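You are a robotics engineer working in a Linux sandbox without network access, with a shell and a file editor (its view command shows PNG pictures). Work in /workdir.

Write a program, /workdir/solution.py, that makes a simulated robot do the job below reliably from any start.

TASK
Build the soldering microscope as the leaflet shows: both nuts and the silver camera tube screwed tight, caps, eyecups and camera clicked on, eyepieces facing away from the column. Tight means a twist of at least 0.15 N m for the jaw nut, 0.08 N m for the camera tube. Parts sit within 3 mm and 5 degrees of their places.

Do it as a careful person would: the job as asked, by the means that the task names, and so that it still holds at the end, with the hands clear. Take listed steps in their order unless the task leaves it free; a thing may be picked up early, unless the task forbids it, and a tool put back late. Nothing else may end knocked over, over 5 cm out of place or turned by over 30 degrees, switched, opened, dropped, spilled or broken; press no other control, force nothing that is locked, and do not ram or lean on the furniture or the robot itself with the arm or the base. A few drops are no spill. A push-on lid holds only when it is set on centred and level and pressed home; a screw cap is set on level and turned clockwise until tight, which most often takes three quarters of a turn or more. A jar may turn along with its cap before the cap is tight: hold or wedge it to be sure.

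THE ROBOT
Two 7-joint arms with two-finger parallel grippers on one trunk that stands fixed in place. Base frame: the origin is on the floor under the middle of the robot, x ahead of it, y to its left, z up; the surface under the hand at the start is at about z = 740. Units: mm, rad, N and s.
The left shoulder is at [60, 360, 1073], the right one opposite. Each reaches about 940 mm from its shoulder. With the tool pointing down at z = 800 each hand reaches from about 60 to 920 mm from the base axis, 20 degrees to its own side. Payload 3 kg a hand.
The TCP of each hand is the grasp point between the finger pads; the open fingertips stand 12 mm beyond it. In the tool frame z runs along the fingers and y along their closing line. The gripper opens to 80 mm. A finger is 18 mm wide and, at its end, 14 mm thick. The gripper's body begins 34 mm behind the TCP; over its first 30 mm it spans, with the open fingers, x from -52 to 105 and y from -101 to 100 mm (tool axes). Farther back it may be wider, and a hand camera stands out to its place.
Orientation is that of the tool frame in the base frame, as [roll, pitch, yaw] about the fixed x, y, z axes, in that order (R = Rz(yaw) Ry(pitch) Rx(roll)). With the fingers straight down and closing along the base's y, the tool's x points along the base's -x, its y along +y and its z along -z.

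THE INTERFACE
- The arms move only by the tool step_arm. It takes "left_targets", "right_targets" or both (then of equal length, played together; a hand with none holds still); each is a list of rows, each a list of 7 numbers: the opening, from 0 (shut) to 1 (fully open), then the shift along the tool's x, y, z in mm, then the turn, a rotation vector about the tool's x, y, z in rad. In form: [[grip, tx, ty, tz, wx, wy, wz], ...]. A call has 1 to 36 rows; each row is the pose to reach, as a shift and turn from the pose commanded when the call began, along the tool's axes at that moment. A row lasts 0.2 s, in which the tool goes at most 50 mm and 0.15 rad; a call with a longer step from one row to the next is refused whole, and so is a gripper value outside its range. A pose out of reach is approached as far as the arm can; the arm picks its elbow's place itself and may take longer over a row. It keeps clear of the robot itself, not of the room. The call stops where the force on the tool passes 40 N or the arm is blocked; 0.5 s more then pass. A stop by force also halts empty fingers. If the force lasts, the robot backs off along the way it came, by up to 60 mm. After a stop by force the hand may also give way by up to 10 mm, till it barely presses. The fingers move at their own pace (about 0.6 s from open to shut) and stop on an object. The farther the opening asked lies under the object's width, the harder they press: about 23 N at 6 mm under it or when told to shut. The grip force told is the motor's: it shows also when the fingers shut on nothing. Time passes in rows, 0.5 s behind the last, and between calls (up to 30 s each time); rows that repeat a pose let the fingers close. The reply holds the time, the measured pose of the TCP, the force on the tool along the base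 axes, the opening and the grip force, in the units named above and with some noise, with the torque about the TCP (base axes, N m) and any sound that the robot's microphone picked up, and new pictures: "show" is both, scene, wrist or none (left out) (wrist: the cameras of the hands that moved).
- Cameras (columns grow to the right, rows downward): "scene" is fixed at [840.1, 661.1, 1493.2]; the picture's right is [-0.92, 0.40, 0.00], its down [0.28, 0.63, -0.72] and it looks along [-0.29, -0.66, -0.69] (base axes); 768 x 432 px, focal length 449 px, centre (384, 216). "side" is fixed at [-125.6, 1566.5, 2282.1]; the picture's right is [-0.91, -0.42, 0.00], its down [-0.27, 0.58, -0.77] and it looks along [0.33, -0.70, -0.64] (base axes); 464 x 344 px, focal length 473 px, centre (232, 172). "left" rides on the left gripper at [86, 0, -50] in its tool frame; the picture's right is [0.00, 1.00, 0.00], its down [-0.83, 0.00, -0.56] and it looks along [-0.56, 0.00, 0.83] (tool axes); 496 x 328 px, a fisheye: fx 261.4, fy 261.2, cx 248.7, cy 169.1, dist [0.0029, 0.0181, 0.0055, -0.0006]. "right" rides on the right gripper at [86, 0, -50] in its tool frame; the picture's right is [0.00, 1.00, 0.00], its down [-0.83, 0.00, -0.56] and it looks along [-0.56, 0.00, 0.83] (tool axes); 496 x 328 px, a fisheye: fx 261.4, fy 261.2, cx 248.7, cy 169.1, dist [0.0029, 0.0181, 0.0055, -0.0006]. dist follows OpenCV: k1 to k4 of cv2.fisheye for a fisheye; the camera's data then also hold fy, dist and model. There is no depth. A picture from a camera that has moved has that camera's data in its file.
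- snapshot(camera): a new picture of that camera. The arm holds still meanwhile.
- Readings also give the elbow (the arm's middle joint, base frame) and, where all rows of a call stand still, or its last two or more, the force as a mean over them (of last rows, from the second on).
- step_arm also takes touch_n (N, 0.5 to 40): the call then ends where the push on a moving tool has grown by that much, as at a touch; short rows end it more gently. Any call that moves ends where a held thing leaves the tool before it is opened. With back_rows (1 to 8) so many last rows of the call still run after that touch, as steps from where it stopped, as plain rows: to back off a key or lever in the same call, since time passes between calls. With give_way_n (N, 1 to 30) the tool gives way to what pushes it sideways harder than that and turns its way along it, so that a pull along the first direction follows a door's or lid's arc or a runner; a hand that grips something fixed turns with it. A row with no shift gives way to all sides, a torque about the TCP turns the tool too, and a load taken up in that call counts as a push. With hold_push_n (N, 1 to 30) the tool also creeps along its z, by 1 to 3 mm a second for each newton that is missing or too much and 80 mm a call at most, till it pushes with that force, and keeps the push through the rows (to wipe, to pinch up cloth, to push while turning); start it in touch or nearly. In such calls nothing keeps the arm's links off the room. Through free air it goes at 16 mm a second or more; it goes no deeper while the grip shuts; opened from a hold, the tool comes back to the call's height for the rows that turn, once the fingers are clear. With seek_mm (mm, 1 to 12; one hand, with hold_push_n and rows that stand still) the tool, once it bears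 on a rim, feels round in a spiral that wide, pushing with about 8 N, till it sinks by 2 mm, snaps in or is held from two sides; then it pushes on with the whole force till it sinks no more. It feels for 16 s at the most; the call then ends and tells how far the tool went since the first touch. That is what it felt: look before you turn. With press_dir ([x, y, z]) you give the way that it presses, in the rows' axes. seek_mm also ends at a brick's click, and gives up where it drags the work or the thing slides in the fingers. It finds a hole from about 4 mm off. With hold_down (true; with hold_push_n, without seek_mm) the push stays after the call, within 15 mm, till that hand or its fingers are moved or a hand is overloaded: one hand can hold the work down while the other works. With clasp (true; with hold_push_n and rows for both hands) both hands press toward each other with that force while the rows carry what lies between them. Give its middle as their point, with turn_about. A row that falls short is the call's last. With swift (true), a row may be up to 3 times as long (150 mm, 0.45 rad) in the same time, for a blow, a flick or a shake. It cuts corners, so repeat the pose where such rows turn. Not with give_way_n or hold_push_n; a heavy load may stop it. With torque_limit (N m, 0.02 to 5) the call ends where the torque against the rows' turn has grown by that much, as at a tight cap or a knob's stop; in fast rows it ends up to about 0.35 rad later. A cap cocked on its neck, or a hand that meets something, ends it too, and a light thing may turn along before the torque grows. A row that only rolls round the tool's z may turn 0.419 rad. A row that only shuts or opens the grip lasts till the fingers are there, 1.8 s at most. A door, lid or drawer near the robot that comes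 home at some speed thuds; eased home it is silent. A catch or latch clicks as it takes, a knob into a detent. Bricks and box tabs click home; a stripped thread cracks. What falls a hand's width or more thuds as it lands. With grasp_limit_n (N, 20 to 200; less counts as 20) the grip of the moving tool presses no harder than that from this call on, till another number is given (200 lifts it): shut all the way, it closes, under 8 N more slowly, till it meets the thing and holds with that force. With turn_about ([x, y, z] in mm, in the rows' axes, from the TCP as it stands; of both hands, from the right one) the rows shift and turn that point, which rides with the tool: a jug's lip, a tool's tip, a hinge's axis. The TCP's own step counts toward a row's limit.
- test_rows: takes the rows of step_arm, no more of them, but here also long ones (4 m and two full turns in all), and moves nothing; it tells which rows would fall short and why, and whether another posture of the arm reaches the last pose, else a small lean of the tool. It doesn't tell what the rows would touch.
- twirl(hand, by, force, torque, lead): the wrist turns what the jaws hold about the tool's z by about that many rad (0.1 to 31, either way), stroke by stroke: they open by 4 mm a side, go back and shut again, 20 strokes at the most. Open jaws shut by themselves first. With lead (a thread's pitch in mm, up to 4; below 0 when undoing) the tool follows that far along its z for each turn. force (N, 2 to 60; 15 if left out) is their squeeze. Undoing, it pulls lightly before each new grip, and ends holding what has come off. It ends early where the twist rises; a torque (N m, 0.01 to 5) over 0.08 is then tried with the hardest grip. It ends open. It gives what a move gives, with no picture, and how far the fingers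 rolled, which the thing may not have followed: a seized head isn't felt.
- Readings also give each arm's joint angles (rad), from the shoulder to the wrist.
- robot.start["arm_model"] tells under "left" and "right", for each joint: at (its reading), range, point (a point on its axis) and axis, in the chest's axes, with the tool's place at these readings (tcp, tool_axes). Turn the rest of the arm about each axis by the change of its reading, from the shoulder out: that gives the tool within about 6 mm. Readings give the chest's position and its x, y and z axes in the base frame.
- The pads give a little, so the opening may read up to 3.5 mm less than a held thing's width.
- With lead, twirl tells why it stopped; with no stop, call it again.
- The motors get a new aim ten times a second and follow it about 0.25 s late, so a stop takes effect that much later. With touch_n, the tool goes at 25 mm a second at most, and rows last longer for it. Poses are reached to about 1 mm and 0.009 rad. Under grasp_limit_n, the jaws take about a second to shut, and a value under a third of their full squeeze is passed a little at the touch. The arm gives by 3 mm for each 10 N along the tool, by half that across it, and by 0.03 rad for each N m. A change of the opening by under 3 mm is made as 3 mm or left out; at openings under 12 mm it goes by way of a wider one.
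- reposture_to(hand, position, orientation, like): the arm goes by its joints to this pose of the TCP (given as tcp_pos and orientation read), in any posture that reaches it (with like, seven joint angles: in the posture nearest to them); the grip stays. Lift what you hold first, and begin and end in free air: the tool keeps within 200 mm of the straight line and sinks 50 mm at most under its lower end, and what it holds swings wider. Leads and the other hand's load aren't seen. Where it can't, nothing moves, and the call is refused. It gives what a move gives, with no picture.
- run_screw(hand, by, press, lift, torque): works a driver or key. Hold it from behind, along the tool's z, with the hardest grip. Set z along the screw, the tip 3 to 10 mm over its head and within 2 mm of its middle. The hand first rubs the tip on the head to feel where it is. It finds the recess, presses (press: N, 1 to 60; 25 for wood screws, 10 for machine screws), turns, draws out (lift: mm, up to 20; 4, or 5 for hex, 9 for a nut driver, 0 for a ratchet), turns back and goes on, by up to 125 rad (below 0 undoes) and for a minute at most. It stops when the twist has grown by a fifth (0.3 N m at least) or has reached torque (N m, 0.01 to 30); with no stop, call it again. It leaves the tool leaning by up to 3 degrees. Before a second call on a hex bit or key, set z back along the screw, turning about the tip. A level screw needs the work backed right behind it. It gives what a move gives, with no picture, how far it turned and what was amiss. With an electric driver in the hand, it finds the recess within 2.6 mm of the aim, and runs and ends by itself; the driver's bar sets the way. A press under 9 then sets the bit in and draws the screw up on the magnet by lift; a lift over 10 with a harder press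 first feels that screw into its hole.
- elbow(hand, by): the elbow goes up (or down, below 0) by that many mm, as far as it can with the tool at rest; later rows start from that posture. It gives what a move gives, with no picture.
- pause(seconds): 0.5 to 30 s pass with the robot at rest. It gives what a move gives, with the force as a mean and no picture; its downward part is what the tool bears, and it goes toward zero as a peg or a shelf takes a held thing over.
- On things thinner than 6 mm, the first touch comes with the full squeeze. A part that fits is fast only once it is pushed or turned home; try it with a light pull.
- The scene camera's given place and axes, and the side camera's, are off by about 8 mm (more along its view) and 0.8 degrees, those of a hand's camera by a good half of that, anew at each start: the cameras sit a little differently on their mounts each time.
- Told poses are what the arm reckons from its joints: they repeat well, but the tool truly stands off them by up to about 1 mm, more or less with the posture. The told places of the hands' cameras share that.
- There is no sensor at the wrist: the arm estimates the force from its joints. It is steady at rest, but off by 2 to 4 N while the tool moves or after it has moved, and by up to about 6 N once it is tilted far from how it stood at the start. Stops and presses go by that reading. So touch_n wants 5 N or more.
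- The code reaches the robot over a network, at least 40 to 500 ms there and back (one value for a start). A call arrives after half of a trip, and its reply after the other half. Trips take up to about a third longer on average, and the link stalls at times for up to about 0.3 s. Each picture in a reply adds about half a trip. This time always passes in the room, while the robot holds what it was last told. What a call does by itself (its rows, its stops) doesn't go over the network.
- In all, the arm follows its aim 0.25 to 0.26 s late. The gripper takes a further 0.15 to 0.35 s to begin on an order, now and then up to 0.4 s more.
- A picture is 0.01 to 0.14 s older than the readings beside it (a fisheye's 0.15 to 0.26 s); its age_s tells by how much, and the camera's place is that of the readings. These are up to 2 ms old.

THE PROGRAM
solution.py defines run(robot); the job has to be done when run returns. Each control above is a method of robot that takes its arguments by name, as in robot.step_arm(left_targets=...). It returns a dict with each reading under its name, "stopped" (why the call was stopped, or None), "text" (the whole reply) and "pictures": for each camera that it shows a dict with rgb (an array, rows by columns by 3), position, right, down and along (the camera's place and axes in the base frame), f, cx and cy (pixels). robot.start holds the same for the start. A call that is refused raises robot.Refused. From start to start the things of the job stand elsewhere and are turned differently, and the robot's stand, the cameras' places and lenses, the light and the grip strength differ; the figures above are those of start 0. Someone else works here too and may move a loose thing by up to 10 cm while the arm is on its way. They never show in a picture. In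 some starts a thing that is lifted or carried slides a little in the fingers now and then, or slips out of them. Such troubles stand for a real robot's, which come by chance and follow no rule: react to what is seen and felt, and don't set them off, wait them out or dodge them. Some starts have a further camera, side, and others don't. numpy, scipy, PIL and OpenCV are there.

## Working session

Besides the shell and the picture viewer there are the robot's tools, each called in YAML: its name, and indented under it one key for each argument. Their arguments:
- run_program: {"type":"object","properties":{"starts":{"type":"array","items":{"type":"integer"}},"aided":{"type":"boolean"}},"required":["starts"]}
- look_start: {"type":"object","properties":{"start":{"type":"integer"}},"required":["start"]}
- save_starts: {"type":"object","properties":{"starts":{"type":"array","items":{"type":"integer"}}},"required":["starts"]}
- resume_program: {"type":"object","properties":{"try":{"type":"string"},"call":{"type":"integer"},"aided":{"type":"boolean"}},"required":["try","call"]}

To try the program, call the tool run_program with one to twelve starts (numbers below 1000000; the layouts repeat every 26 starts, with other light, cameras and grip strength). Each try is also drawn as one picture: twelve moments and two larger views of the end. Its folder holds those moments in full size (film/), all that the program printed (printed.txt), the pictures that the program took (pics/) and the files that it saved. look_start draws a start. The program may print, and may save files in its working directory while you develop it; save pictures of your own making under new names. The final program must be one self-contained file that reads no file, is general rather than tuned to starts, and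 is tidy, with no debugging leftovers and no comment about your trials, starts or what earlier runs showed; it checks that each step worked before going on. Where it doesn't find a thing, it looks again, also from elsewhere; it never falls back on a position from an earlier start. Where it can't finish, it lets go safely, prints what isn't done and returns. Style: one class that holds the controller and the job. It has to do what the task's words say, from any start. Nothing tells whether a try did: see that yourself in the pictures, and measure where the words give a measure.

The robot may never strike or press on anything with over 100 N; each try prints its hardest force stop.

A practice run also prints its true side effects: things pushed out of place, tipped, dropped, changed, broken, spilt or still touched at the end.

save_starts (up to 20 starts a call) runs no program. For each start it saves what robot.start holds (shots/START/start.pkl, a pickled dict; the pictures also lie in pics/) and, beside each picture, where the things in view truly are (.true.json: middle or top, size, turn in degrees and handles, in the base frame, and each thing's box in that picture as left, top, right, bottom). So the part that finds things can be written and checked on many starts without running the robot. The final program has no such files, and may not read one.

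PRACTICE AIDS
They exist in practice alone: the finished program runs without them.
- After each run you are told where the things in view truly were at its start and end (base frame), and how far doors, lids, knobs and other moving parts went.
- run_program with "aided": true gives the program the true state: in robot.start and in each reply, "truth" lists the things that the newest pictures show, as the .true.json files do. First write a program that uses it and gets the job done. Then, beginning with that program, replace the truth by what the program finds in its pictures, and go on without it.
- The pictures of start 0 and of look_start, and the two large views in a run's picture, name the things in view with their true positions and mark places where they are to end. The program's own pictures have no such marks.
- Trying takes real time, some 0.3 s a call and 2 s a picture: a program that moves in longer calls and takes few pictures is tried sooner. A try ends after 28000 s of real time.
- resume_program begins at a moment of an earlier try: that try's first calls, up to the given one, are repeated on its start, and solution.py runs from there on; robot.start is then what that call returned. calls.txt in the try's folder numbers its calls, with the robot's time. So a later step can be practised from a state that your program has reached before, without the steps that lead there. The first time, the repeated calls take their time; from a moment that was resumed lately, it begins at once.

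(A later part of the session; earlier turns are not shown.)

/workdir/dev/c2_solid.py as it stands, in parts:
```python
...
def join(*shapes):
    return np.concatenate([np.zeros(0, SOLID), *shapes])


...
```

run_program:
  starts: [10,11,12,13,14,16,17,18]
  aided: true

```text
start 10: the program ran to its end; ended at 1076 s after 564 calls; force stops 0; side effects: none; picture: runs/028_start10/film.png
truly, at the start (base frame, mm): microscope base middle [697.0, -65.0, 775.0], turned -94.0 degrees; board holder middle [627.0, 145.0, 758.0], turned -77.0 degrees; phone circuit board middle [498.0, 117.0, 754.0], turned -92.0 degrees; holder jaw middle [520.0, 192.0, 745.0], turned -115.0 degrees; holder jaw middle [546.0, 332.0, 745.0], turned 69.0 degrees; square column middle [779.0, 111.0, 845.0], turned -108.0 degrees; height sleeve middle [852.0, 288.0, 775.0], turned 130.0 degrees; focus arm middle [730.0, 260.0, 769.0], turned -179.0 degrees; ring light middle [832.0, -348.0, 758.0], turned -170.0 degrees; objective lens middle [486.0, -355.0, 754.0], turned -99.0 degrees; microscope head middle [689.0, -276.0, 806.0], turned -106.0 degrees; eyepiece middle [527.0, -84.0, 763.0], turned -30.0 degrees; eyepiece middle [703.0, -383.0, 763.0], turned 160.0 degrees; jaw nut middle [462.0, -45.0, 747.0], turned -97.0 degrees; jaw nut middle [519.0, 48.0, 747.0], turned 33.0 degrees; column cap middle [853.0, 196.0, 748.0], turned -126.0 degrees
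truly, at the end (base frame, mm): microscope base middle [697.0, -65.0, 775.0], turned -94.0 degrees; board holder middle [672.0, -63.0, 778.0], turned 86.0 degrees; phone circuit board middle [672.0, -63.0, 780.0], turned -94.0 degrees; holder jaw middle [676.0, -19.0, 785.0], turned 86.0 degrees; holder jaw middle [669.0, -105.0, 785.0], turned -93.0 degrees; square column middle [782.0, -70.0, 860.0], turned -94.0 degrees; height sleeve middle [852.0, 286.0, 775.0], turned 130.0 degrees; focus arm middle [730.0, 260.0, 769.0], turned -179.0 degrees; ring light middle [832.0, -348.0, 758.0], turned -170.0 degrees; objective lens middle [486.0, -355.0, 754.0], turned -99.0 degrees; microscope head middle [689.0, -276.0, 806.0], turned -106.0 degrees; eyepiece middle [472.0, -101.0, 763.0], turned -32.0 degrees; eyepiece middle [703.0, -383.0, 763.0], turned 160.0 degrees; jaw nut middle [675.0, -16.0, 797.0], turned -111.0 degrees; jaw nut middle [669.0, -110.0, 797.0], turned -84.0 degrees; column cap middle [853.0, 196.0, 748.0], turned -126.0 degrees
Stopped, as reposture_to was refused: it found no way there; nothing moved. Not done: sleeve, arm, cap, ring, lens, head, tube, camera, first eyepiece, second eyepiece, first cup, second cup.
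 it found no way there; nothing moved; #475 ASIDE sleeve [851. 287.]; #494 TROUBLE reposture_to was refused: it found no way there; nothing moved; #494 ASIDE sleeve [851. 286.]; #513 TROUBLE reposture_to was refused: it found no way there; nothing moved; #513 ASIDE sleeve [852. 286.]; #532 TROUBLE reposture_to was refused: it found no way there; nothing moved; #532 ASIDE sleeve [852. 286.]; #551 TROUBLE reposture_to was refused: it found no way there; nothing moved; #551 ASIDE sleeve [852. 286.]
calls 564 clock 1075.9 cpu 100

start 11: the program ran to its end; ended at 1765 s after 811 calls; force stops 0; side effects: none; picture: runs/028_start11/film.png
truly, at the start (base frame, mm): microscope base middle [713.0, 60.0, 775.0], turned -90.0 degrees; board holder middle [627.0, 457.0, 758.0], turned -93.0 degrees; phone circuit board middle [591.0, 234.0, 754.0], turned -58.0 degrees; holder jaw middle [617.0, 335.0, 745.0], turned -170.0 degrees; holder jaw middle [558.0, 373.0, 745.0], turned 171.0 degrees; square column middle [911.0, 105.0, 845.0], turned -100.0 degrees; height sleeve middle [704.0, 197.0, 775.0], turned 37.0 degrees; focus arm middle [877.0, 400.0, 769.0], turned 173.0 degrees; ring light middle [857.0, -149.0, 758.0], turned -114.0 degrees; objective lens middle [676.0, -355.0, 754.0], turned -112.0 degrees; microscope head middle [701.0, -150.0, 806.0], turned -97.0 degrees; eyepiece middle [834.0, -233.0, 763.0], turned 104.0 degrees; eyepiece middle [516.0, -287.0, 763.0], turned 52.0 degrees; jaw nut middle [533.0, 153.0, 747.0], turned 106.0 degrees; jaw nut middle [644.0, -62.0, 747.0], turned 62.0 degrees; column cap middle [812.0, 192.0, 748.0], turned -172.0 degrees
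truly, at the end (base frame, mm): microscope base middle [713.0, 61.0, 775.0], turned -90.0 degrees; board holder middle [687.0, 61.0, 778.0], turned -90.0 degrees; phone circuit board middle [687.0, 61.0, 780.0], turned -90.0 degrees; holder jaw middle [687.0, 18.0, 785.0], turned -90.0 degrees; holder jaw middle [688.0, 104.0, 785.0], turned 91.0 degrees; square column middle [798.0, 61.0, 860.0], turned -90.0 degrees; height sleeve middle [708.0, 197.0, 775.0], turned 31.0 degrees; focus arm middle [877.0, 400.0, 769.0], turned 173.0 degrees; ring light middle [857.0, -149.0, 758.0], turned -114.0 degrees; objective lens middle [676.0, -355.0, 754.0], turned -112.0 degrees; microscope head middle [701.0, -150.0, 806.0], turned -97.0 degrees; eyepiece middle [834.0, -233.0, 763.0], turned 104.0 degrees; eyepiece middle [516.0, -287.0, 763.0], turned 52.0 degrees; jaw nut middle [687.0, 14.0, 797.0], turned -175.0 degrees; jaw nut middle [688.0, 108.0, 797.0], turned 73.0 degrees; column cap middle [812.0, 192.0, 748.0], turned -172.0 degrees
Stopped, as it does not go on. Not done: sleeve, arm, cap, ring, lens, head, tube, camera, first eyepiece, second eyepiece, first cup, second cup.
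91 not in: sleeve; #604 not in: sleeve; #617 not in: sleeve; #619 TROUBLE it does not go on; #619 ASIDE sleeve [705. 197.]; #651 not in: sleeve; #664 not in: sleeve; #677 not in: sleeve; #679 TROUBLE it does not go on; #679 ASIDE sleeve [706. 197.]; #711 not in: sleeve; #724 not in: sleeve; #737 not in: sleeve; #739 TROUBLE it does not go on; #739 ASIDE sleeve [706. 197.]; #771 not in: sleeve; #784 not in: sleeve; #797 not in: sleeve; #799 TROUBLE it does not go on; #799 ASIDE sleeve [707. 197.]
calls 811 clock 1764.8 cpu 113

start 12: the program ran to its end; ended at 1029 s after 571 calls; force stops 0; side effects: none; picture: runs/028_start12/film.png
truly, at the start (base frame, mm): microscope base middle [693.0, 17.0, 775.0], turned -87.0 degrees; board holder middle [638.0, 260.0, 758.0], turned 116.0 degrees; phone circuit board middle [509.0, 173.0, 754.0], turned -95.0 degrees; holder jaw middle [516.0, 269.0, 745.0], turned 13.0 degrees; holder jaw middle [468.0, 449.0, 745.0], turned -104.0 degrees; square column middle [819.0, 186.0, 845.0], turned -81.0 degrees; height sleeve middle [544.0, 458.0, 775.0], turned 84.0 degrees; focus arm middle [761.0, 407.0, 769.0], turned -176.0 degrees; ring light middle [700.0, -377.0, 758.0], turned -90.0 degrees; objective lens middle [560.0, -285.0, 754.0], turned 79.0 degrees; microscope head middle [793.0, -143.0, 806.0], turned -86.0 degrees; eyepiece middle [475.0, -199.0, 763.0], turned 61.0 degrees; eyepiece middle [535.0, -365.0, 763.0], turned 96.0 degrees; jaw nut middle [454.0, 350.0, 747.0], turned -11.0 degrees; jaw nut middle [486.0, -52.0, 747.0], turned 135.0 degrees; column cap middle [524.0, 78.0, 748.0], turned -95.0 degrees
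truly, at the end (base frame, mm): microscope base middle [693.0, 17.0, 775.0], turned -87.0 degrees; board holder middle [668.0, 16.0, 778.0], turned 92.0 degrees; phone circuit board middle [667.0, 16.0, 780.0], turned -88.0 degrees; holder jaw middle [669.0, -27.0, 785.0], turned -87.0 degrees; holder jaw middle [666.0, 59.0, 785.0], turned 92.0 degrees; square column middle [778.0, 21.0, 860.0], turned -87.0 degrees; height sleeve middle [545.0, 456.0, 775.0], turned 85.0 degrees; focus arm middle [761.0, 407.0, 769.0], turned -176.0 degrees; ring light middle [700.0, -377.0, 758.0], turned -90.0 degrees; objective lens middle [560.0, -285.0, 754.0], turned 79.0 degrees; microscope head middle [793.0, -143.0, 806.0], turned -86.0 degrees; eyepiece middle [475.0, -199.0, 763.0], turned 61.0 degrees; eyepiece middle [535.0, -365.0, 763.0], turned 96.0 degrees; jaw nut middle [666.0, 63.0, 797.0], turned 1.0 degrees; jaw nut middle [670.0, -31.0, 797.0], turned 104.0 degrees; column cap middle [524.0, 78.0, 748.0], turned -95.0 degrees
Stopped, as reposture_to was refused: it found no way there; nothing moved. Not done: sleeve, arm, cap, ring, lens, head, tube, camera, first eyepiece, second eyepiece, first cup, second cup.
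 it found no way there; nothing moved; #484 ASIDE sleeve [545. 457.]; #503 TROUBLE reposture_to was refused: it found no way there; nothing moved; #503 ASIDE sleeve [544. 455.]; #522 TROUBLE reposture_to was refused: it found no way there; nothing moved; #522 ASIDE sleeve [544. 455.]; #541 TROUBLE reposture_to was refused: it found no way there; nothing moved; #541 ASIDE sleeve [545. 455.]; #560 TROUBLE reposture_to was refused: it found no way there; nothing moved; #560 ASIDE sleeve [545. 455.]
calls 571 clock 1028.6 cpu 97

start 13: the program ran to its end; ended at 1519 s after 690 calls; force stops 0; side effects: none; picture: runs/028_start13/film.png
truly, at the start (base frame, mm): microscope base middle [641.0, -34.0, 775.0], turned -84.0 degrees; board holder middle [684.0, 326.0, 758.0], turned 145.0 degrees; phone circuit board middle [511.0, 115.0, 754.0], turned -78.0 degrees; holder jaw middle [611.0, 140.0, 745.0], turned -145.0 degrees; holder jaw middle [518.0, 327.0, 745.0], turned -106.0 degrees; square column middle [851.0, 61.0, 845.0], turned -111.0 degrees; height sleeve middle [579.0, -176.0, 775.0], turned 51.0 degrees; focus arm middle [847.0, 271.0, 769.0], turned 177.0 degrees; ring light middle [713.0, -437.0, 758.0], turned -72.0 degrees; objective lens middle [519.0, -315.0, 754.0], turned -62.0 degrees; microscope head middle [749.0, -267.0, 806.0], turned -68.0 degrees; eyepiece middle [875.0, -60.0, 763.0], turned -69.0 degrees; eyepiece middle [588.0, -326.0, 763.0], turned -171.0 degrees; jaw nut middle [513.0, -202.0, 747.0], turned -119.0 degrees; jaw nut middle [680.0, -173.0, 747.0], turned -110.0 degrees; column cap middle [496.0, 205.0, 748.0], turned -141.0 degrees
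truly, at the end (base frame, mm): microscope base middle [641.0, -34.0, 775.0], turned -84.0 degrees; board holder middle [616.0, -37.0, 778.0], turned 95.0 degrees; phone circuit board middle [617.0, -37.0, 780.0], turned -85.0 degrees; holder jaw middle [613.0, 5.0, 785.0], turned 95.0 degrees; holder jaw middle [620.0, -80.0, 785.0], turned -85.0 degrees; square column middle [725.0, -26.0, 860.0], turned -84.0 degrees; height sleeve middle [725.0, -26.0, 845.0], turned 55.0 degrees; focus arm middle [662.0, -32.0, 908.0], turned -84.0 degrees; ring light middle [616.0, -37.0, 887.0], turned -21.0 degrees; objective lens middle [616.0, -37.0, 902.0], turned -56.0 degrees; microscope head middle [749.0, -267.0, 806.0], turned -68.0 degrees; eyepiece middle [577.0, 245.0, 763.0], turned 21.0 degrees; eyepiece middle [588.0, -326.0, 763.0], turned -171.0 degrees; jaw nut middle [621.0, -84.0, 797.0], turned -80.0 degrees; jaw nut middle [612.0, 10.0, 797.0], turned -92.0 degrees; column cap middle [724.0, -26.0, 956.0], turned -174.0 degrees
Stopped, as the head is not in the fingers. Not done: head, tube, camera, first eyepiece, second eyepiece, first cup, second cup.
2 slid column [-3  0  1]; #536 slid cap [ 0 -1  2]; #616 TROUBLE the head is not in the fingers; #619 SEARCH ['head'] [ 767. -260.]; #630 TROUBLE the head is not in the fingers; #633 SEARCH ['head'] [ 767. -260.]; #644 TROUBLE the head is not in the fingers; #647 SEARCH ['head'] [ 767. -259.]; #658 TROUBLE the head is not in the fingers; #661 SEARCH ['head'] [ 766. -260.]; #672 TROUBLE the head is not in the fingers; #675 SEARCH ['head'] [ 766. -260.]; #686 TROUBLE the head is not in the fingers
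calls 690 clock 1518.5 cpu 127

start 14: the program ran to its end; ended at 1126 s after 547 calls; force stops 0; side effects: none; picture: runs/028_start14/film.png
truly, at the start (base frame, mm): microscope base middle [750.0, 49.0, 775.0], turned -92.0 degrees; board holder middle [595.0, 357.0, 758.0], turned -89.0 degrees; phone circuit board middle [561.0, 174.0, 754.0], turned -76.0 degrees; holder jaw middle [520.0, 334.0, 745.0], turned -31.0 degrees; holder jaw middle [601.0, 535.0, 745.0], turned -113.0 degrees; square column middle [854.0, 196.0, 845.0], turned -103.0 degrees; height sleeve middle [749.0, 206.0, 775.0], turned -125.0 degrees; focus arm middle [816.0, 359.0, 769.0], turned -119.0 degrees; ring light middle [832.0, -322.0, 758.0], turned 51.0 degrees; objective lens middle [642.0, -146.0, 754.0], turned 170.0 degrees; microscope head middle [812.0, -143.0, 806.0], turned -127.0 degrees; eyepiece middle [544.0, -259.0, 763.0], turned -111.0 degrees; eyepiece middle [570.0, -14.0, 763.0], turned 109.0 degrees; jaw nut middle [558.0, 78.0, 747.0], turned 54.0 degrees; jaw nut middle [522.0, -32.0, 747.0], turned 95.0 degrees; column cap middle [655.0, 258.0, 748.0], turned -111.0 degrees
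truly, at the end (base frame, mm): microscope base middle [750.0, 50.0, 775.0], turned -92.0 degrees; board holder middle [725.0, 51.0, 778.0], turned -92.0 degrees; phone circuit board middle [725.0, 52.0, 780.0], turned -92.0 degrees; holder jaw middle [723.0, 9.0, 785.0], turned -92.0 degrees; holder jaw middle [727.0, 95.0, 785.0], turned 88.0 degrees; square column middle [835.0, 47.0, 860.0], turned -92.0 degrees; height sleeve middle [752.0, 206.0, 775.0], turned -130.0 degrees; focus arm middle [816.0, 359.0, 769.0], turned -119.0 degrees; ring light middle [832.0, -322.0, 758.0], turned 51.0 degrees; objective lens middle [642.0, -146.0, 754.0], turned 170.0 degrees; microscope head middle [812.0, -143.0, 806.0], turned -127.0 degrees; eyepiece middle [544.0, -259.0, 763.0], turned -111.0 degrees; eyepiece middle [570.0, -14.0, 763.0], turned 109.0 degrees; jaw nut middle [723.0, 4.0, 797.0], turned 135.0 degrees; jaw nut middle [727.0, 98.0, 797.0], turned 98.0 degrees; column cap middle [655.0, 258.0, 748.0], turned -111.0 degrees
Stopped, as reposture_to was refused: it found no way there; nothing moved. Not done: sleeve, arm, cap, ring, lens, head, tube, camera, first eyepiece, second eyepiece, first cup, second cup.
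 it found no way there; nothing moved; #453 ASIDE sleeve [748. 204.]; #474 TROUBLE reposture_to was refused: it found no way there; nothing moved; #474 ASIDE sleeve [748. 204.]; #495 TROUBLE reposture_to was refused: it found no way there; nothing moved; #495 ASIDE sleeve [748. 204.]; #515 TROUBLE reposture_to was refused: it found no way there; nothing moved; #515 ASIDE sleeve [748. 203.]; #536 TROUBLE reposture_to was refused: it found no way there; nothing moved; #536 ASIDE sleeve [748. 203.]
calls 547 clock 1126.1 cpu 96

start 16: the program ran to its end; ended at 1124 s after 598 calls; force stops 0; side effects: none; picture: runs/028_start16/film.png
truly, at the start (base frame, mm): microscope base middle [594.0, -46.0, 775.0], turned -84.0 degrees; board holder middle [589.0, 255.0, 758.0], turned -103.0 degrees; phone circuit board middle [495.0, 140.0, 754.0], turned -95.0 degrees; holder jaw middle [564.0, 387.0, 745.0], turned -123.0 degrees; holder jaw middle [414.0, 187.0, 745.0], turned 86.0 degrees; square column middle [739.0, 132.0, 845.0], turned -101.0 degrees; height sleeve middle [849.0, 38.0, 775.0], turned 119.0 degrees; focus arm middle [730.0, 304.0, 769.0], turned 40.0 degrees; ring light middle [777.0, -377.0, 758.0], turned 117.0 degrees; objective lens middle [484.0, -459.0, 754.0], turned 89.0 degrees; microscope head middle [725.0, -213.0, 806.0], turned -86.0 degrees; eyepiece middle [639.0, -259.0, 763.0], turned -98.0 degrees; eyepiece middle [764.0, -109.0, 763.0], turned -132.0 degrees; jaw nut middle [561.0, 112.0, 747.0], turned -58.0 degrees; jaw nut middle [460.0, -182.0, 747.0], turned 89.0 degrees; column cap middle [427.0, -84.0, 748.0], turned 83.0 degrees
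truly, at the end (base frame, mm): microscope base middle [594.0, -46.0, 775.0], turned -84.0 degrees; board holder middle [569.0, -48.0, 778.0], turned -85.0 degrees; phone circuit board middle [569.0, -47.0, 780.0], turned -85.0 degrees; holder jaw middle [565.0, -5.0, 785.0], turned 96.0 degrees; holder jaw middle [573.0, -90.0, 785.0], turned -85.0 degrees; square column middle [678.0, -37.0, 860.0], turned -84.0 degrees; height sleeve middle [852.0, 39.0, 775.0], turned 120.0 degrees; focus arm middle [730.0, 304.0, 769.0], turned 40.0 degrees; ring light middle [777.0, -377.0, 758.0], turned 117.0 degrees; objective lens middle [484.0, -459.0, 754.0], turned 89.0 degrees; microscope head middle [725.0, -213.0, 806.0], turned -86.0 degrees; eyepiece middle [639.0, -259.0, 763.0], turned -98.0 degrees; eyepiece middle [764.0, -109.0, 763.0], turned -132.0 degrees; jaw nut middle [573.0, -94.0, 797.0], turned 1.0 degrees; jaw nut middle [564.0, -1.0, 797.0], turned 98.0 degrees; column cap middle [427.0, -84.0, 748.0], turned 83.0 degrees
Stopped, as reposture_to was refused: it found no way there; nothing moved. Not done: sleeve, arm, cap, ring, lens, head, tube, camera, first eyepiece, second eyepiece, first cup, second cup.
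leeve; #506 TROUBLE it does not go on; #506 ASIDE sleeve [849.  39.]; #526 TROUBLE reposture_to was refused: it found no way there; nothing moved; #526 ASIDE sleeve [850.  39.]; #546 TROUBLE reposture_to was refused: it found no way there; nothing moved; #546 ASIDE sleeve [850.  39.]; #566 TROUBLE reposture_to was refused: it found no way there; nothing moved; #566 ASIDE sleeve [850.  39.]; #586 TROUBLE reposture_to was refused: it found no way there; nothing moved; #586 ASIDE sleeve [850.  39.]
calls 598 clock 1124.1 cpu 105

start 17: the program ran to its end; ended at 1560 s after 827 calls; force stops 0; side effects: none; picture: runs/028_start17/film.png
truly, at the start (base frame, mm): microscope base middle [499.0, 35.0, 775.0], turned -90.0 degrees; board holder middle [357.0, 349.0, 758.0], turned 21.0 degrees; phone circuit board middle [292.0, 168.0, 754.0], turned -91.0 degrees; holder jaw middle [325.0, 80.0, 745.0], turned -123.0 degrees; holder jaw middle [775.0, 244.0, 745.0], turned -150.0 degrees; square column middle [564.0, 234.0, 845.0], turned -79.0 degrees; height sleeve middle [751.0, 177.0, 775.0], turned 117.0 degrees; focus arm middle [525.0, 396.0, 769.0], turned -177.0 degrees; ring light middle [483.0, -359.0, 758.0], turned -126.0 degrees; objective lens middle [245.0, -205.0, 754.0], turned -43.0 degrees; microscope head middle [565.0, -147.0, 806.0], turned -76.0 degrees; eyepiece middle [520.0, -268.0, 763.0], turned 123.0 degrees; eyepiece middle [278.0, -78.0, 763.0], turned 44.0 degrees; jaw nut middle [263.0, 16.0, 747.0], turned 177.0 degrees; jaw nut middle [427.0, 214.0, 747.0], turned -19.0 degrees; column cap middle [372.0, -99.0, 748.0], turned -125.0 degrees
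truly, at the end (base frame, mm): microscope base middle [499.0, 35.0, 775.0], turned -90.0 degrees; board holder middle [474.0, 35.0, 778.0], turned -90.0 degrees; phone circuit board middle [474.0, 36.0, 780.0], turned -90.0 degrees; holder jaw middle [474.0, -7.0, 785.0], turned -90.0 degrees; holder jaw middle [473.0, 78.0, 785.0], turned 90.0 degrees; square column middle [583.0, 36.0, 860.0], turned -180.0 degrees; height sleeve middle [584.0, 36.0, 845.0], turned 66.0 degrees; focus arm middle [520.0, 36.0, 908.0], turned -90.0 degrees; ring light middle [473.0, 36.0, 887.0], turned -107.0 degrees; objective lens middle [472.0, 36.0, 902.0], turned 3.0 degrees; microscope head middle [565.0, -146.0, 806.0], turned -75.0 degrees; eyepiece middle [520.0, -268.0, 763.0], turned 123.0 degrees; eyepiece middle [278.0, -78.0, 763.0], turned 44.0 degrees; jaw nut middle [474.0, -12.0, 797.0], turned 47.0 degrees; jaw nut middle [474.0, 82.0, 797.0], turned -73.0 degrees; column cap middle [582.0, 37.0, 956.0], turned 90.0 degrees
Stopped, as the head is not in the fingers. Not done: head, tube, camera, first eyepiece, second eyepiece, first cup, second cup.
6 slid arm [  0   1 -10]; #658 slid cap [-1  0  3]; #738 TROUBLE the head is not in the fingers; #741 SEARCH ['head'] [ 584. -142.]; #755 TROUBLE the head is not in the fingers; #758 SEARCH ['head'] [ 584. -142.]; #772 TROUBLE the head is not in the fingers; #775 SEARCH ['head'] [ 583. -142.]; #789 TROUBLE the head is not in the fingers; #792 SEARCH ['head'] [ 583. -142.]; #806 TROUBLE the head is not in the fingers; #809 SEARCH ['head'] [ 583. -142.]; #823 TROUBLE the head is not in the fingers
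calls 827 clock 1559.7 cpu 152

start 18: the program ran to its end; ended at 366 s after 156 calls; force stops 0; side effects: none; picture: runs/028_start18/film.png
truly, at the start (base frame, mm): microscope base middle [700.0, 65.0, 775.0], turned -99.0 degrees; board holder middle [661.0, 284.0, 758.0], turned -88.0 degrees; phone circuit board middle [561.0, 247.0, 754.0], turned -114.0 degrees; holder jaw middle [848.0, 265.0, 745.0], turned 170.0 degrees; holder jaw middle [610.0, 415.0, 745.0], turned -93.0 degrees; square column middle [739.0, 251.0, 845.0], turned -90.0 degrees; height sleeve middle [907.0, 185.0, 775.0], turned 65.0 degrees; focus arm middle [785.0, 464.0, 769.0], turned 135.0 degrees; ring light middle [725.0, -136.0, 758.0], turned -81.0 degrees; objective lens middle [528.0, -403.0, 754.0], turned -171.0 degrees; microscope head middle [842.0, -157.0, 806.0], turned -84.0 degrees; eyepiece middle [747.0, -215.0, 763.0], turned -152.0 degrees; eyepiece middle [596.0, -163.0, 763.0], turned -161.0 degrees; jaw nut middle [619.0, -88.0, 747.0], turned -67.0 degrees; jaw nut middle [524.0, 44.0, 747.0], turned -17.0 degrees; column cap middle [528.0, 433.0, 748.0], turned -137.0 degrees
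truly, at the end (base frame, mm): microscope base middle [700.0, 65.0, 775.0], turned -99.0 degrees; board holder middle [676.0, 68.0, 778.0], turned 81.0 degrees; phone circuit board middle [676.0, 68.0, 780.0], turned -99.0 degrees; holder jaw middle [848.0, 265.0, 745.0], turned 170.0 degrees; holder jaw middle [670.0, 26.0, 785.0], turned -99.0 degrees; square column middle [739.0, 251.0, 845.0], turned -90.0 degrees; height sleeve middle [907.0, 185.0, 775.0], turned 65.0 degrees; focus arm middle [785.0, 464.0, 769.0], turned 135.0 degrees; ring light middle [725.0, -136.0, 758.0], turned -81.0 degrees; objective lens middle [528.0, -403.0, 754.0], turned -171.0 degrees; microscope head middle [842.0, -157.0, 806.0], turned -84.0 degrees; eyepiece middle [747.0, -215.0, 763.0], turned -152.0 degrees; eyepiece middle [596.0, -163.0, 763.0], turned -161.0 degrees; jaw nut middle [619.0, -88.0, 747.0], turned -67.0 degrees; jaw nut middle [524.0, 44.0, 747.0], turned -17.0 degrees; column cap middle [528.0, 433.0, 748.0], turned -137.0 degrees
Stopped, as no hand can get at the jaw. Not done: second jaw, first nut, second nut, column, sleeve, arm, cap, ring, lens, head, tube, camera, first eyepiece, second eyepiece, first cup, second cup.
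#49 SEARCH ['jaw', 'tube'] [609. 411.]; #58 SEARCH ['jaw', 'tube'] [844. 266.]; #66 SEARCH ['tube'] [871. -54.]; #137 slid jaw [-1 -1  3]; #154 TROUBLE no hand can get at the jaw; #154 TROUBLE no hand can get at the jaw; #154 TROUBLE no hand can get at the jaw; #154 TROUBLE no hand can get at the jaw; #154 TROUBLE no hand can get at the jaw; #154 TROUBLE no hand can get at the jaw
calls 156 clock 365.5 cpu 249
```

```bash
cd /workdir; awk 'NR%4==0' /tmp/mon.txt | tail -8; for s in 10 11 12 13 14 16 17 18; do echo "$s: $(head -c 650 runs/028_start$s/brief.txt)"; done; grep -B3 -m1 "head is not in" runs/028_start13/trace.txt runs/028_start17/trace.txt | cut -c1-160; for s in 10 11 12 13 14 16 17; do grep -m1 "pick sleeve" runs/028_start$s/trace.txt; done
```

```text
10: #48 SEARCH ['jaw'] [547. 336.]; #100 slid board [0 3 0]; #150 slid jaw [ 0  0 -3]; #287 SCREWED first nut 3 -2.9; #417 SCREWED second nut 3 -2.9; #435 slid column [ 0 -2  1]; #456 TROUBLE reposture_to was refused: it found no way there; nothing moved; #456 ASIDE sleeve [852. 288.]; #475 TROUBLE reposture_to was refused: it found no way there; nothing moved; #475 ASIDE sleeve [851. 287.]; #494 TROUBLE reposture_to was refused: it found no way there; nothing moved; #494 ASIDE sleeve [851. 286.]; #513 TROUBLE reposture_to was refused: it found no way there; nothing moved; #513 ASIDE sleeve [852. 286.]; #532 TROUBLE reposture_to was refused: it f
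11: #48 SEARCH ['jaw'] [614. 334.]; #56 SEARCH ['jaw'] [554. 373.]; #149 slid jaw [-2  2 -2]; #290 SCREWED first nut 3 -2.5; #418 SCREWED second nut 3 -2.5; #430 slid column [-1  1  0]; #471 not in: sleeve; #484 not in: sleeve; #497 not in: sleeve; #499 TROUBLE it does not go on; #499 ASIDE sleeve [703. 197.]; #531 not in: sleeve; #544 not in: sleeve; #557 not in: sleeve; #559 TROUBLE it does not go on; #559 ASIDE sleeve [703. 197.]; #591 not in: sleeve; #604 not in: sleeve; #617 not in: sleeve; #619 TROUBLE it does not go on; #619 ASIDE sleeve [705. 197.]; #651 not in: sleeve; #664 not in: sleeve; #677 not in: sleeve; #679 TROUBLE it does not go
12: #49 SEARCH ['jaw'] [467. 445.]; #57 SEARCH ['jaw'] [520. 269.]; #78 slid holder [ 0  1 -4]; #299 SCREWED first nut 3 -2.5; #425 SCREWED second nut 3 -2.5; #437 slid column [-1 -2  0]; #465 TROUBLE reposture_to was refused: it found no way there; nothing moved; #465 ASIDE sleeve [544. 457.]; #484 TROUBLE reposture_to was refused: it found no way there; nothing moved; #484 ASIDE sleeve [545. 457.]; #503 TROUBLE reposture_to was refused: it found no way there; nothing moved; #503 ASIDE sleeve [544. 455.]; #522 TROUBLE reposture_to was refused: it found no way there; nothing moved; #522 ASIDE sleeve [544. 455.]; #541 TROUBLE reposture_to was refu
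13: #50 SEARCH ['jaw'] [516. 323.]; #58 SEARCH ['jaw'] [607. 138.]; #76 ASIDE eyepiece [577. 245.]; #314 SCREWED first nut 3 -2.5; #440 SCREWED second nut 3 -2.5; #452 slid column [-3  0  1]; #536 slid cap [ 0 -1  2]; #616 TROUBLE the head is not in the fingers; #619 SEARCH ['head'] [ 767. -260.]; #630 TROUBLE the head is not in the fingers; #633 SEARCH ['head'] [ 767. -260.]; #644 TROUBLE the head is not in the fingers; #647 SEARCH ['head'] [ 767. -259.]; #658 TROUBLE the head is not in the fingers; #661 SEARCH ['head'] [ 766. -260.]; #672 TROUBLE the head is not in the fingers; #675 SEARCH ['head'] [ 766. -260.]; #686 TROUBLE the head is not in
14: #49 SEARCH ['jaw'] [599. 530.]; #58 SEARCH ['jaw'] [523. 331.]; #261 SCREWED first nut 3 0.3; #392 SCREWED second nut 3 -2.9; #433 TROUBLE reposture_to was refused: it found no way there; nothing moved; #433 ASIDE sleeve [748. 204.]; #453 TROUBLE reposture_to was refused: it found no way there; nothing moved; #453 ASIDE sleeve [748. 204.]; #474 TROUBLE reposture_to was refused: it found no way there; nothing moved; #474 ASIDE sleeve [748. 204.]; #495 TROUBLE reposture_to was refused: it found no way there; nothing moved; #495 ASIDE sleeve [748. 204.]; #515 TROUBLE reposture_to was refused: it found no way there; nothing moved; #515 ASIDE slee
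16: #52 SEARCH ['jaw'] [561. 384.]; #61 SEARCH ['jaw'] [414. 191.]; #152 TROUBLE the jaw is not in the fingers; #155 SEARCH ['jaw'] [561. 384.]; #177 slid jaw [-1  1 -3]; #283 SCREWED first nut 3 0.3; #409 SCREWED second nut 3 -2.5; #450 TROUBLE reposture_to was refused: it found no way there; nothing moved; #450 ASIDE sleeve [848.  38.]; #480 not in: sleeve; #491 not in: sleeve; #504 not in: sleeve; #506 TROUBLE it does not go on; #506 ASIDE sleeve [849.  39.]; #526 TROUBLE reposture_to was refused: it found no way there; nothing moved; #526 ASIDE sleeve [850.  39.]; #546 TROUBLE reposture_to was refused: it found no way there; nothing moved; #5
17: #51 SEARCH ['lens', 'jaw'] [ 245. -205.]; #66 SEARCH ['jaw'] [771. 242.]; #160 slid jaw [ 0 -1  2]; #167 slid jaw [-2  4  0]; #316 SCREWED first nut 3 -3.3; #449 SCREWED second nut 3 -2.9; #462 slid column [-2  1  0]; #501 not in: sleeve; #513 not in: sleeve; #525 not in: sleeve; #527 TROUBLE it does not go on; #527 ASIDE sleeve [750. 178.]; #558 not in: sleeve; #570 not in: sleeve; #582 not in: sleeve; #584 TROUBLE it does not go on; #584 ASIDE sleeve [751. 179.]; #636 slid arm [  0   1 -10]; #658 slid cap [-1  0  3]; #738 TROUBLE the head is not in the fingers; #741 SEARCH ['head'] [ 584. -142.]; #755 TROUBLE the head is not in the fingers;
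18: #49 SEARCH ['jaw', 'tube'] [609. 411.]; #58 SEARCH ['jaw', 'tube'] [844. 266.]; #66 SEARCH ['tube'] [871. -54.]; #137 slid jaw [-1 -1  3]; #154 TROUBLE no hand can get at the jaw; #154 TROUBLE no hand can get at the jaw; #154 TROUBLE no hand can get at the jaw; #154 TROUBLE no hand can get at the jaw; #154 TROUBLE no hand can get at the jaw; #154 TROUBLE no hand can get at the jaw
runs/028_start13/trace.txt-  [191] pick head sup 0.35 seen 983 move [-0.09  0.07  0.16  0.   -0.   -0.06] err [0.25 0.26 0.24]
runs/028_start13/trace.txt-  #615 step_ r ['touch_n'] p=[ 766.9 -259.6  829.4] F=[1.2 0.8 0.8] Tz=0.03 w=61.9 g=0.0 t=1363.2 
runs/028_start13/trace.txt-  #616 step_ r [] p=[ 766.9 -259.6  829.7] F=[1.6 0.3 1.2] Tz=-0.02 w=53.8 g=41.8 t=1364.8 
runs/028_start13/trace.txt:* TROUBLE the head is not in the fingers
--
runs/028_start17/trace.txt-  [247] pick head sup 0.33 seen 972 move [ 0.04 -0.02  0.03 -0.   -0.   -0.19] err [0.25 0.26 0.24]
runs/028_start17/trace.txt-  #737 step_ r ['touch_n'] p=[ 583.4 -142.2  829.4] F=[-3.7  1.6  1.5] Tz=0.21 w=60.0 g=0.1 t=1397.2 
runs/028_start17/trace.txt-  #738 step_ r [] p=[ 583.5 -142.4  829.4] F=[-2.8  0.7  2. ] Tz=0.19 w=54.0 g=29.5 t=1398.5 
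runs/028_start17/trace.txt:* TROUBLE the head is not in the fingers
* pick sleeve [852.81 287.29 739.8 ] left 70 [ 0.  0. 58.] 0.0 5.0 3.0
* pick sleeve [703.76 197.04 739.72] left 70 [ 0.  0. 58.] 0.0 1.8 3.0
* pick sleeve [544.19 457.3  739.81] left 70 [ 0.  0. 58.] 0.0 1.5 2.9
* pick sleeve [ 579.03 -176.57  740.44] left 70 [ 0.  0. 58.] 0.0 1.7 3.0
* pick sleeve [748.79 205.04 739.86] left 70 [ 0.  0. 58.] 0.0 2.0 3.1
* pick sleeve [848.71  38.38 739.9 ] left 70 [ 0.  0. 58.] 0.0 4.3 3.1
* pick sleeve [751.19 176.7  739.93] left 70 [ 0.  0. 58.] 0.0 1.7 3.1awk: fatal: cannot open file `/tmp/mon.txt' for reading: No such file or directory
```

```bash
cd /workdir; for s in 10 11 13 16 17; do awk '/^\* pick/{k=$3; f=1} f&&/ g=(1[5-9]|[2-9][0-9])/{match($0,/w=[0-9.]+ g=[0-9.]+/); printf "%s %s; ",k,substr($0,RSTART,RLENGTH); f=0}' runs/028_start$s/trace.txt | tr ';' '\n' | awk '!s[$1]++' | tr '\n' ';'; echo; done; sed -n '/pick sleeve/,/TROUBLE/p' runs/028_start11/trace.txt | head -52 | cut -c1-230
```

```text
holder w=41.8 g=25.2; board w=33.4 g=24.9; jaw w=33.6 g=24.6; nut w=22.8 g=24.5; column w=19.9 g=25.1; sleeve w=35.8 g=25.1; ;
holder w=41.6 g=41.1; board w=33.1 g=40.4; jaw w=33.4 g=40.2; nut w=22.6 g=36.4; column w=19.9 g=33.0; sleeve w=35.7 g=40.5; ;
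eyepiece w=28.6 g=41.7; holder w=41.7 g=42.2; board w=33.0 g=42.0; jaw w=33.6 g=41.7; nut w=23.0 g=41.7; column w=19.9 g=34.5; sleeve w=35.6 g=41.3; arm w=39.8 g=41.9; cap w=27.4 g=41.7; ring w=58.0 g=41.4; lens w=49.8 g=40.9; head w=53.8 g=41.8; ;
holder w=41.9 g=27.1; board w=33.3 g=26.8; jaw w=33.6 g=26.7; nut w=22.7 g=26.6; column w=19.9 g=21.8; sleeve w=35.4 g=27.0; ;
holder w=41.8 g=29.0; board w=33.2 g=29.0; jaw w=33.7 g=28.6; nut w=22.7 g=28.9; column w=19.9 g=28.7; sleeve w=36.2 g=23.7; arm w=39.9 g=29.0; cap w=27.5 g=28.2; ring w=57.6 g=28.6; lens w=51.1 g=28.2; head w=54.0 g=29.5; ;
* pick sleeve [703.76 197.04 739.72] left 70 [ 0.  0. 58.] 0.0 1.8 3.0
  #449 repos l [] p=[746.  224.8 885.3] F=[ 1.8  1.2 -0.4] Tz=0.01 w=29.8 g=0.0 t=902.9 
  #450 repos l [] p=[703.7 196.8 900. ] F=[-0.4  1.4 -0.6] Tz=-0.07 w=29.8 g=0.2 t=905.6 
  #451 repos l [] p=[703.7 197.  867. ] F=[-1.   2.9  1.2] Tz=0.0 w=29.8 g=0.1 t=906.7 
  #452 step_ l ['show'] p=[703.7 197.  867.3] F=[-1.3  2.7  1.1] Tz=0.02 w=46.0 g=0.1 t=908.3 
  [107] pick sleeve sup 0.48 seen 52 move [-0.45 -0.16  0.4   0.   -0.    0.  ] err [0.34 0.37 0.6 ]
  #453 step_ l ['show'] p=[703.2 197.1 823.1] F=[0.  1.2 2.2] Tz=-0.11 w=46.0 g=0.1 t=909.8 
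  [108] pick sleeve sup 0.52 seen 129 move [ 0.02  0.22  0.98 -0.    0.    0.  ] err [0.27 0.29 0.39]
  #454 step_ l ['touch_n'] p=[703.5 197.  798.9] F=[-0.8  2.4  0.8] Tz=0.05 w=46.0 g=0.0 t=911.6 
  #455 step_ l [] p=[703.6 197.  799.1] F=[-0.6  2.4  1.1] Tz=0.03 w=35.7 g=40.5 t=913.0 
  #456 step_ l [] p=[703.6 196.8 814.2] F=[-1.1  1.8 -0.8] Tz=-0.08 w=35.7 g=40.5 t=914.2 
  #457 step_ l [] p=[703.5 197.2 867.4] F=[0.1 3.2 0.3] Tz=-0.09 w=35.7 g=40.3 t=915.3 
  #458 step_ l ['show'] p=[703.4 197.  867.6] F=[-0.8  3.1  0.2] Tz=-0.02 w=35.5 g=39.8 t=916.5 
  [109] gauge sleeve sup 0.52 seen 106 move [-0.01  0.39 -0.06 -0.09  0.29 -0.24] err [0.18 0.24 0.17]
  [110] gauge sleeve sup 0.52 seen 106 move [ 0.14  0.38 -0.34 -0.09  0.34 -0.25] err [0.39 0.24 0.37]
  [111] gauge sleeve sup 0.52 seen 105 move [ 0.21  0.36 -0.41 -0.1   0.35 -0.26] err [0.41 0.24 0.39]
  #459 repos l [] p=[ 797.8   59.4 1170.1] F=[-0.1  2.   0.3] Tz=-0.17 w=35.7 g=40.4 t=918.5 
  #460 repos l [] p=[ 798.    59.6 1065.2] F=[-0.9  2.8  0.4] Tz=-0.04 w=35.5 g=40.2 t=919.7 
  #461 step_ l ['show'] p=[ 797.9   59.4 1065.1] F=[-1.   2.9  0.5] Tz=-0.03 w=35.5 g=40.0 t=920.9 
  #462 step_ l ['show'] p=[ 742.2  119.1 1065.5] F=[-0.4  3.3 -0.2] Tz=0.04 w=35.5 g=40.8 t=922.7 
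  #463 step_ l ['show'] p=[ 817.4   59.5 1065.2] F=[-0.3  3.4  1. ] Tz=-0.06 w=35.5 g=40.6 t=924.4 
  #464 step_ l [] p=[ 798.2   59.2 1064.5] F=[ 0.3  3.9 -0.3] Tz=-0.07 w=35.5 g=40.1 t=925.3 
  [112] gauge sleeve sup 0.46 seen 332 move [ 0.01  0.17 -0.08  0.    0.1   0.01] err [0.16 0.21 0.16]
  [113] gauge sleeve sup 0.46 seen 328 move [ 0.19  0.16 -0.36  0.01  0.15  0.02] err [0.29 0.21 0.29]
  [114] gauge sleeve sup 0.46 seen 328 move [ 0.19  0.16 -0.36  0.01  0.15  0.02] err [0.3  0.21 0.29]
  [115] locate_work column sup 0.40 seen 32 move [ 0.    0.56 -0.14 -0.01 -0.   -0.04] err [0.4  0.37 0.73]
  [116] insert column sup 0.40 seen 32 move [-0.    0.03 -0.02 -0.   -0.   -0.02] err [0.31 0.3  0.3 ]
  #465 step_ l ['show'] p=[ 797.9   59.8 1026.8] F=[-0.8  3.  -0.4] Tz=-0.05 w=35.5 g=40.8 t=926.9 
  [117] gauge sleeve sup 0.51 seen 113 move [-0.01  0.04 -0.02 -0.02 -0.05 -0.05] err [0.18 0.24 0.17]
  [118] gauge sleeve sup 0.51 seen 113 move [-0.01  0.05 -0.07 -0.02 -0.05 -0.04] err [0.4  0.24 0.39]
  [119] gauge sleeve sup 0.51 seen 113 move [-0.02  0.05 -0.06 -0.02 -0.05 -0.04] err [0.41 0.24 0.39]
  #466 step_ l [] p=[ 797.7   59.9 1018. ] F=[-1.2  2.3  1.1] Tz=0.07 w=35.5 g=39.8 t=928.3 
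  #467 step_ l ['touch_n'] p=[ 798.3   59.1 1006.8] F=[-1.2  2.8  0.4] Tz=0.05 w=35.5 g=40.4 t=930.5 
  #468 step_ l ['touch_n'] p=[798.   59.7 872.8] F=[-0.5  3.   0.7] Tz=0.03 w=35.5 g=40.3 t=936.5 
  #469 step_ l ['touch_n'] p=[798.2  59.8 869.5] F=[-0.5  3.7  1.8] Tz=0.01 w=35.5 g=40.4 t=938.5 stopped in row 7 (left hand): touch
  #470 step_ l ['hold_push_n', 'press_dir', 'seek_mm'] p=[795.7  59.9 869.2] F=[0.2 1.9 1.3] Tz=0.05 w=35.5 g=40.2 t=946.2 the left tool went since the first touch: [-2.5, -0.1, 0.1] | stopped in row 5 (left hand): it sank and bea
  #471 step_ l [] p=[795.7  59.9 869.2] F=[0.  2.1 1.1] Tz=0.07 w=35.5 g=40.1 t=947.2 
* inserted False [-0.44  1.88  4.41 -0.45  0.1   0.39] []
  #472 step_ l [] p=[795.8  59.6 884.6] F=[-1.   2.1  0.3] Tz=-0.05 w=35.5 g=41.0 t=948.5 
  #473 step_ l [] p=[ 795.1   58.6 1064.9] F=[-0.3  2.3 -0.1] Tz=-0.01 w=35.5 g=40.0 t=950.1 
  #474 step_ l ['show'] p=[ 795.2   58.7 1065.5] F=[-0.5  2.4  0.4] Tz=0.0 w=35.5 g=40.9 t=951.3 
  #475 step_ l ['show'] p=[ 739.4  118.2 1065.6] F=[-1.   2.2  0.5] Tz=0.03 w=35.5 g=40.7 t=953.1 
  #476 step_ l ['show'] p=[ 849.3  119.7 1066.1] F=[-0.1  2.5 -0.7] Tz=-0.01 w=35.5 g=40.5 t=954.8 
  #477 step_ l [] p=[ 795.    58.7 1065. ] F=[0.2 3.  0.7] Tz=-0.15 w=35.5 g=40.4 t=956.2 
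  [120] gauge sleeve sup 0.47 seen 330 move [ 0.02  0.02 -0.03  0.04  0.05  0.11] err [0.16 0.21 0.16]
  [121] gauge sleeve sup 0.48 seen 328 move [ 0.11  0.02 -0.12  0.04  0.07  0.11] err [0.29 0.21 0.28]
  [122] gauge sleeve sup 0.48 seen 328 move [ 0.12  0.02 -0.13  0.04  0.07  0.11] err [0.29 0.21 0.28]
  [123] locate_work column sup 0.39 seen 36 move [ 0.34  0.    0.04  0.01 -0.01  0.01] err [0.45 0.35 0.67]
  [124] insert column sup 0.40 seen 35 move [ 0.02  0.    0.01  0.   -0.    0.  ] err [0.34 0.29 0.29]
  #478 step_ l ['show'] p=[ 797.5   59.8 1027.1] F=[-1.1  2.8  0.4] Tz=0.04 w=35.5 g=40.5 t=957.9 
  [125] gauge sleeve sup 0.51 seen 113 move [ 0.01  0.01  0.01 -0.02 -0.04 -0.04] err [0.18 0.24 0.18]
  [126] gauge sleeve sup 0.51 seen 113 move [ 0.05  0.01  0.01 -0.02 -0.04 -0.04] err [0.42 0.24 0.4 ]
```

```bash
cd /workdir; cat > tools/offs.py <<'E'
import sys,glob,re,collections
D=collections.defaultdict(list)
for f in sorted(sum((glob.glob(f'/workdir/runs/{n}*/trace.txt') for n in sys.argv[1:]),[])):
    s=f.split('start')[1].split('/')[0]; sup=ins=''
    for l in open(f):
        m=re.match(r'\s+\[(\d+)\] put \S+ sup (\S+)',l)
        if m: sup=m.group(2)
        if l.startswith('* inserted'): ins=l.split('[')[1].split(']')[0].split()
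        if l.startswith('* off'):
            n=l[6:l.index('[')].split()[-1]; v=[float(x) for x in l.split('[')[1].split(']')[0].split()]
            D[n].append(f"{s}:{sup[1:]} {v[0]:.1f},{v[1]:.1f},{v[2]:.1f}({float(ins[2]):.1f})|{max(map(abs,v[3:5])):.1f},{v[5]:.1f}")
for k,v in D.items(): print(k.upper(),'  '.join(v))
E
python tools/offs.py 028
```

```text
HOLDER 10:.48 -0.6,0.1,0.0(0.3)|0.1,0.1  11:.46 -0.3,-0.1,-0.2(-0.1)|0.1,-0.1  12:.59 0.1,-0.0,0.6(0.7)|0.1,0.0  13:.57 -0.1,0.2,0.1(0.2)|0.1,0.2  14:.57 -0.4,-0.1,0.3(-0.1)|0.1,-0.1  16:.57 -0.4,0.2,0.2(0.2)|0.2,0.3  17:.55 -0.4,0.2,0.4(0.2)|0.1,-0.2  18:.62 0.3,-0.1,0.3(0.5)|0.1,-0.1
BOARD 10:.55 -0.4,-0.1,0.5(-0.1)|0.5,-0.2  11:.72 0.1,-0.3,0.6(0.2)|0.1,0.1  12:.66 0.2,0.4,0.1(-0.2)|0.2,-0.0  13:.62 0.1,-0.2,0.5(0.2)|0.4,-0.1  14:.60 0.9,-0.4,0.9(0.1)|0.6,-0.2  16:.61 0.1,0.5,0.1(0.7)|0.1,-0.1  17:.58 0.1,0.4,0.3(0.2)|0.2,-0.1  18:.62 -0.3,-0.4,0.3(1.0)|0.7,-0.1
JAW 10:.76 0.7,-0.3,0.2(1.2)|0.8,-0.0  10:.59 -0.4,0.3,-0.1(0.9)|0.6,-0.2  11:.70 -0.3,0.0,0.3(1.6)|0.8,-0.0  11:.54 -0.3,-0.2,-0.2(-0.4)|0.6,-0.3  12:.77 -0.3,0.0,-0.2(2.0)|1.0,0.1  12:.81 -0.3,0.4,0.1(1.7)|0.3,-0.1  13:.78 0.2,0.5,0.1(0.6)|0.9,-0.2  13:.63 -0.4,-0.4,0.0(0.2)|0.3,0.3  14:.81 -0.1,0.1,0.1(1.1)|1.3,-0.5  14:.79 0.2,0.3,0.1(2.1)|0.2,0.1  16:.76 0.4,0.1,-0.1(0.8)|0.5,-0.0  16:.63 -0.0,-0.4,0.4(0.9)|1.1,0.1  17:.62 -0.1,-0.3,-0.3(1.3)|0.8,-0.3  17:.64 -0.7,-0.0,0.3(-0.8)|0.3,0.2  18:.79 0.2,-0.1,0.1(1.4)|0.3,-0.1
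NUT 10:.64 -0.2,0.3,0.3(6.0)|0.1,0.0  10:.66 -0.3,0.1,0.2(5.7)|0.1,-0.0  11:.60 -0.1,-0.4,0.1(6.4)|0.2,-0.0  11:.63 -0.4,-0.3,0.4(5.7)|0.5,-0.0  12:.64 0.0,-0.3,0.1(5.9)|0.1,-0.0  12:.74 -0.3,-0.3,0.4(6.4)|0.1,-0.0  13:.67 0.0,0.1,0.4(6.3)|0.1,-0.0  13:.70 0.3,0.3,0.3(6.0)|0.1,0.0  14:.70 0.2,-0.4,0.2(5.9)|0.3,-0.0  14:.67 -0.0,-0.6,0.1(5.6)|0.5,0.0  16:.68 -0.3,0.0,0.3(6.3)|0.1,-0.0  16:.70 -0.4,-0.1,0.8(6.4)|0.2,-0.0  17:.58 0.1,0.2,-0.1(5.5)|0.0,0.0  17:.68 0.0,0.1,0.5(6.2)|0.5,-0.0
COLUMN 10:.60 0.1,0.1,-0.6(2.3)|0.4,-0.2  11:.39 0.3,-0.2,-0.8(-0.2)|0.3,0.1  12:.32 -0.7,0.8,0.5(1.8)|0.4,0.1  13:.64 -0.2,-0.2,0.4(-0.5)|0.4,-0.0  14:.33 -0.4,-0.7,-0.9(-1.7)|0.2,-0.2  16:.62 -0.8,-0.3,-0.7(1.7)|0.2,0.1  17:.35 0.4,-0.9,-0.3(-1.1)|0.1,0.1
SLEEVE 13:.68 0.0,-1.0,0.9(2.5)|0.2,-0.0  17:.62 0.6,-0.0,0.9(2.9)|0.0,0.0
ARM 13:.56 0.8,-0.6,0.9(1.5)|0.6,-0.3  17:.48 0.1,0.1,0.6(1.0)|0.7,-0.2
CAP 13:.70 0.4,-0.3,0.6(1.4)|0.7,0.2  17:.71 -0.2,-0.1,0.3(0.7)|0.2,-0.2
RING 13:.46 0.8,-0.4,-0.5(0.5)|0.6,-0.0  17:.54 -0.3,-0.3,0.1(0.8)|0.2,-0.0
LENS 13:.59 0.1,0.1,0.5(0.2)|0.7,0.0  17:.57 -0.2,0.2,0.0(1.3)|0.3,0.0
```

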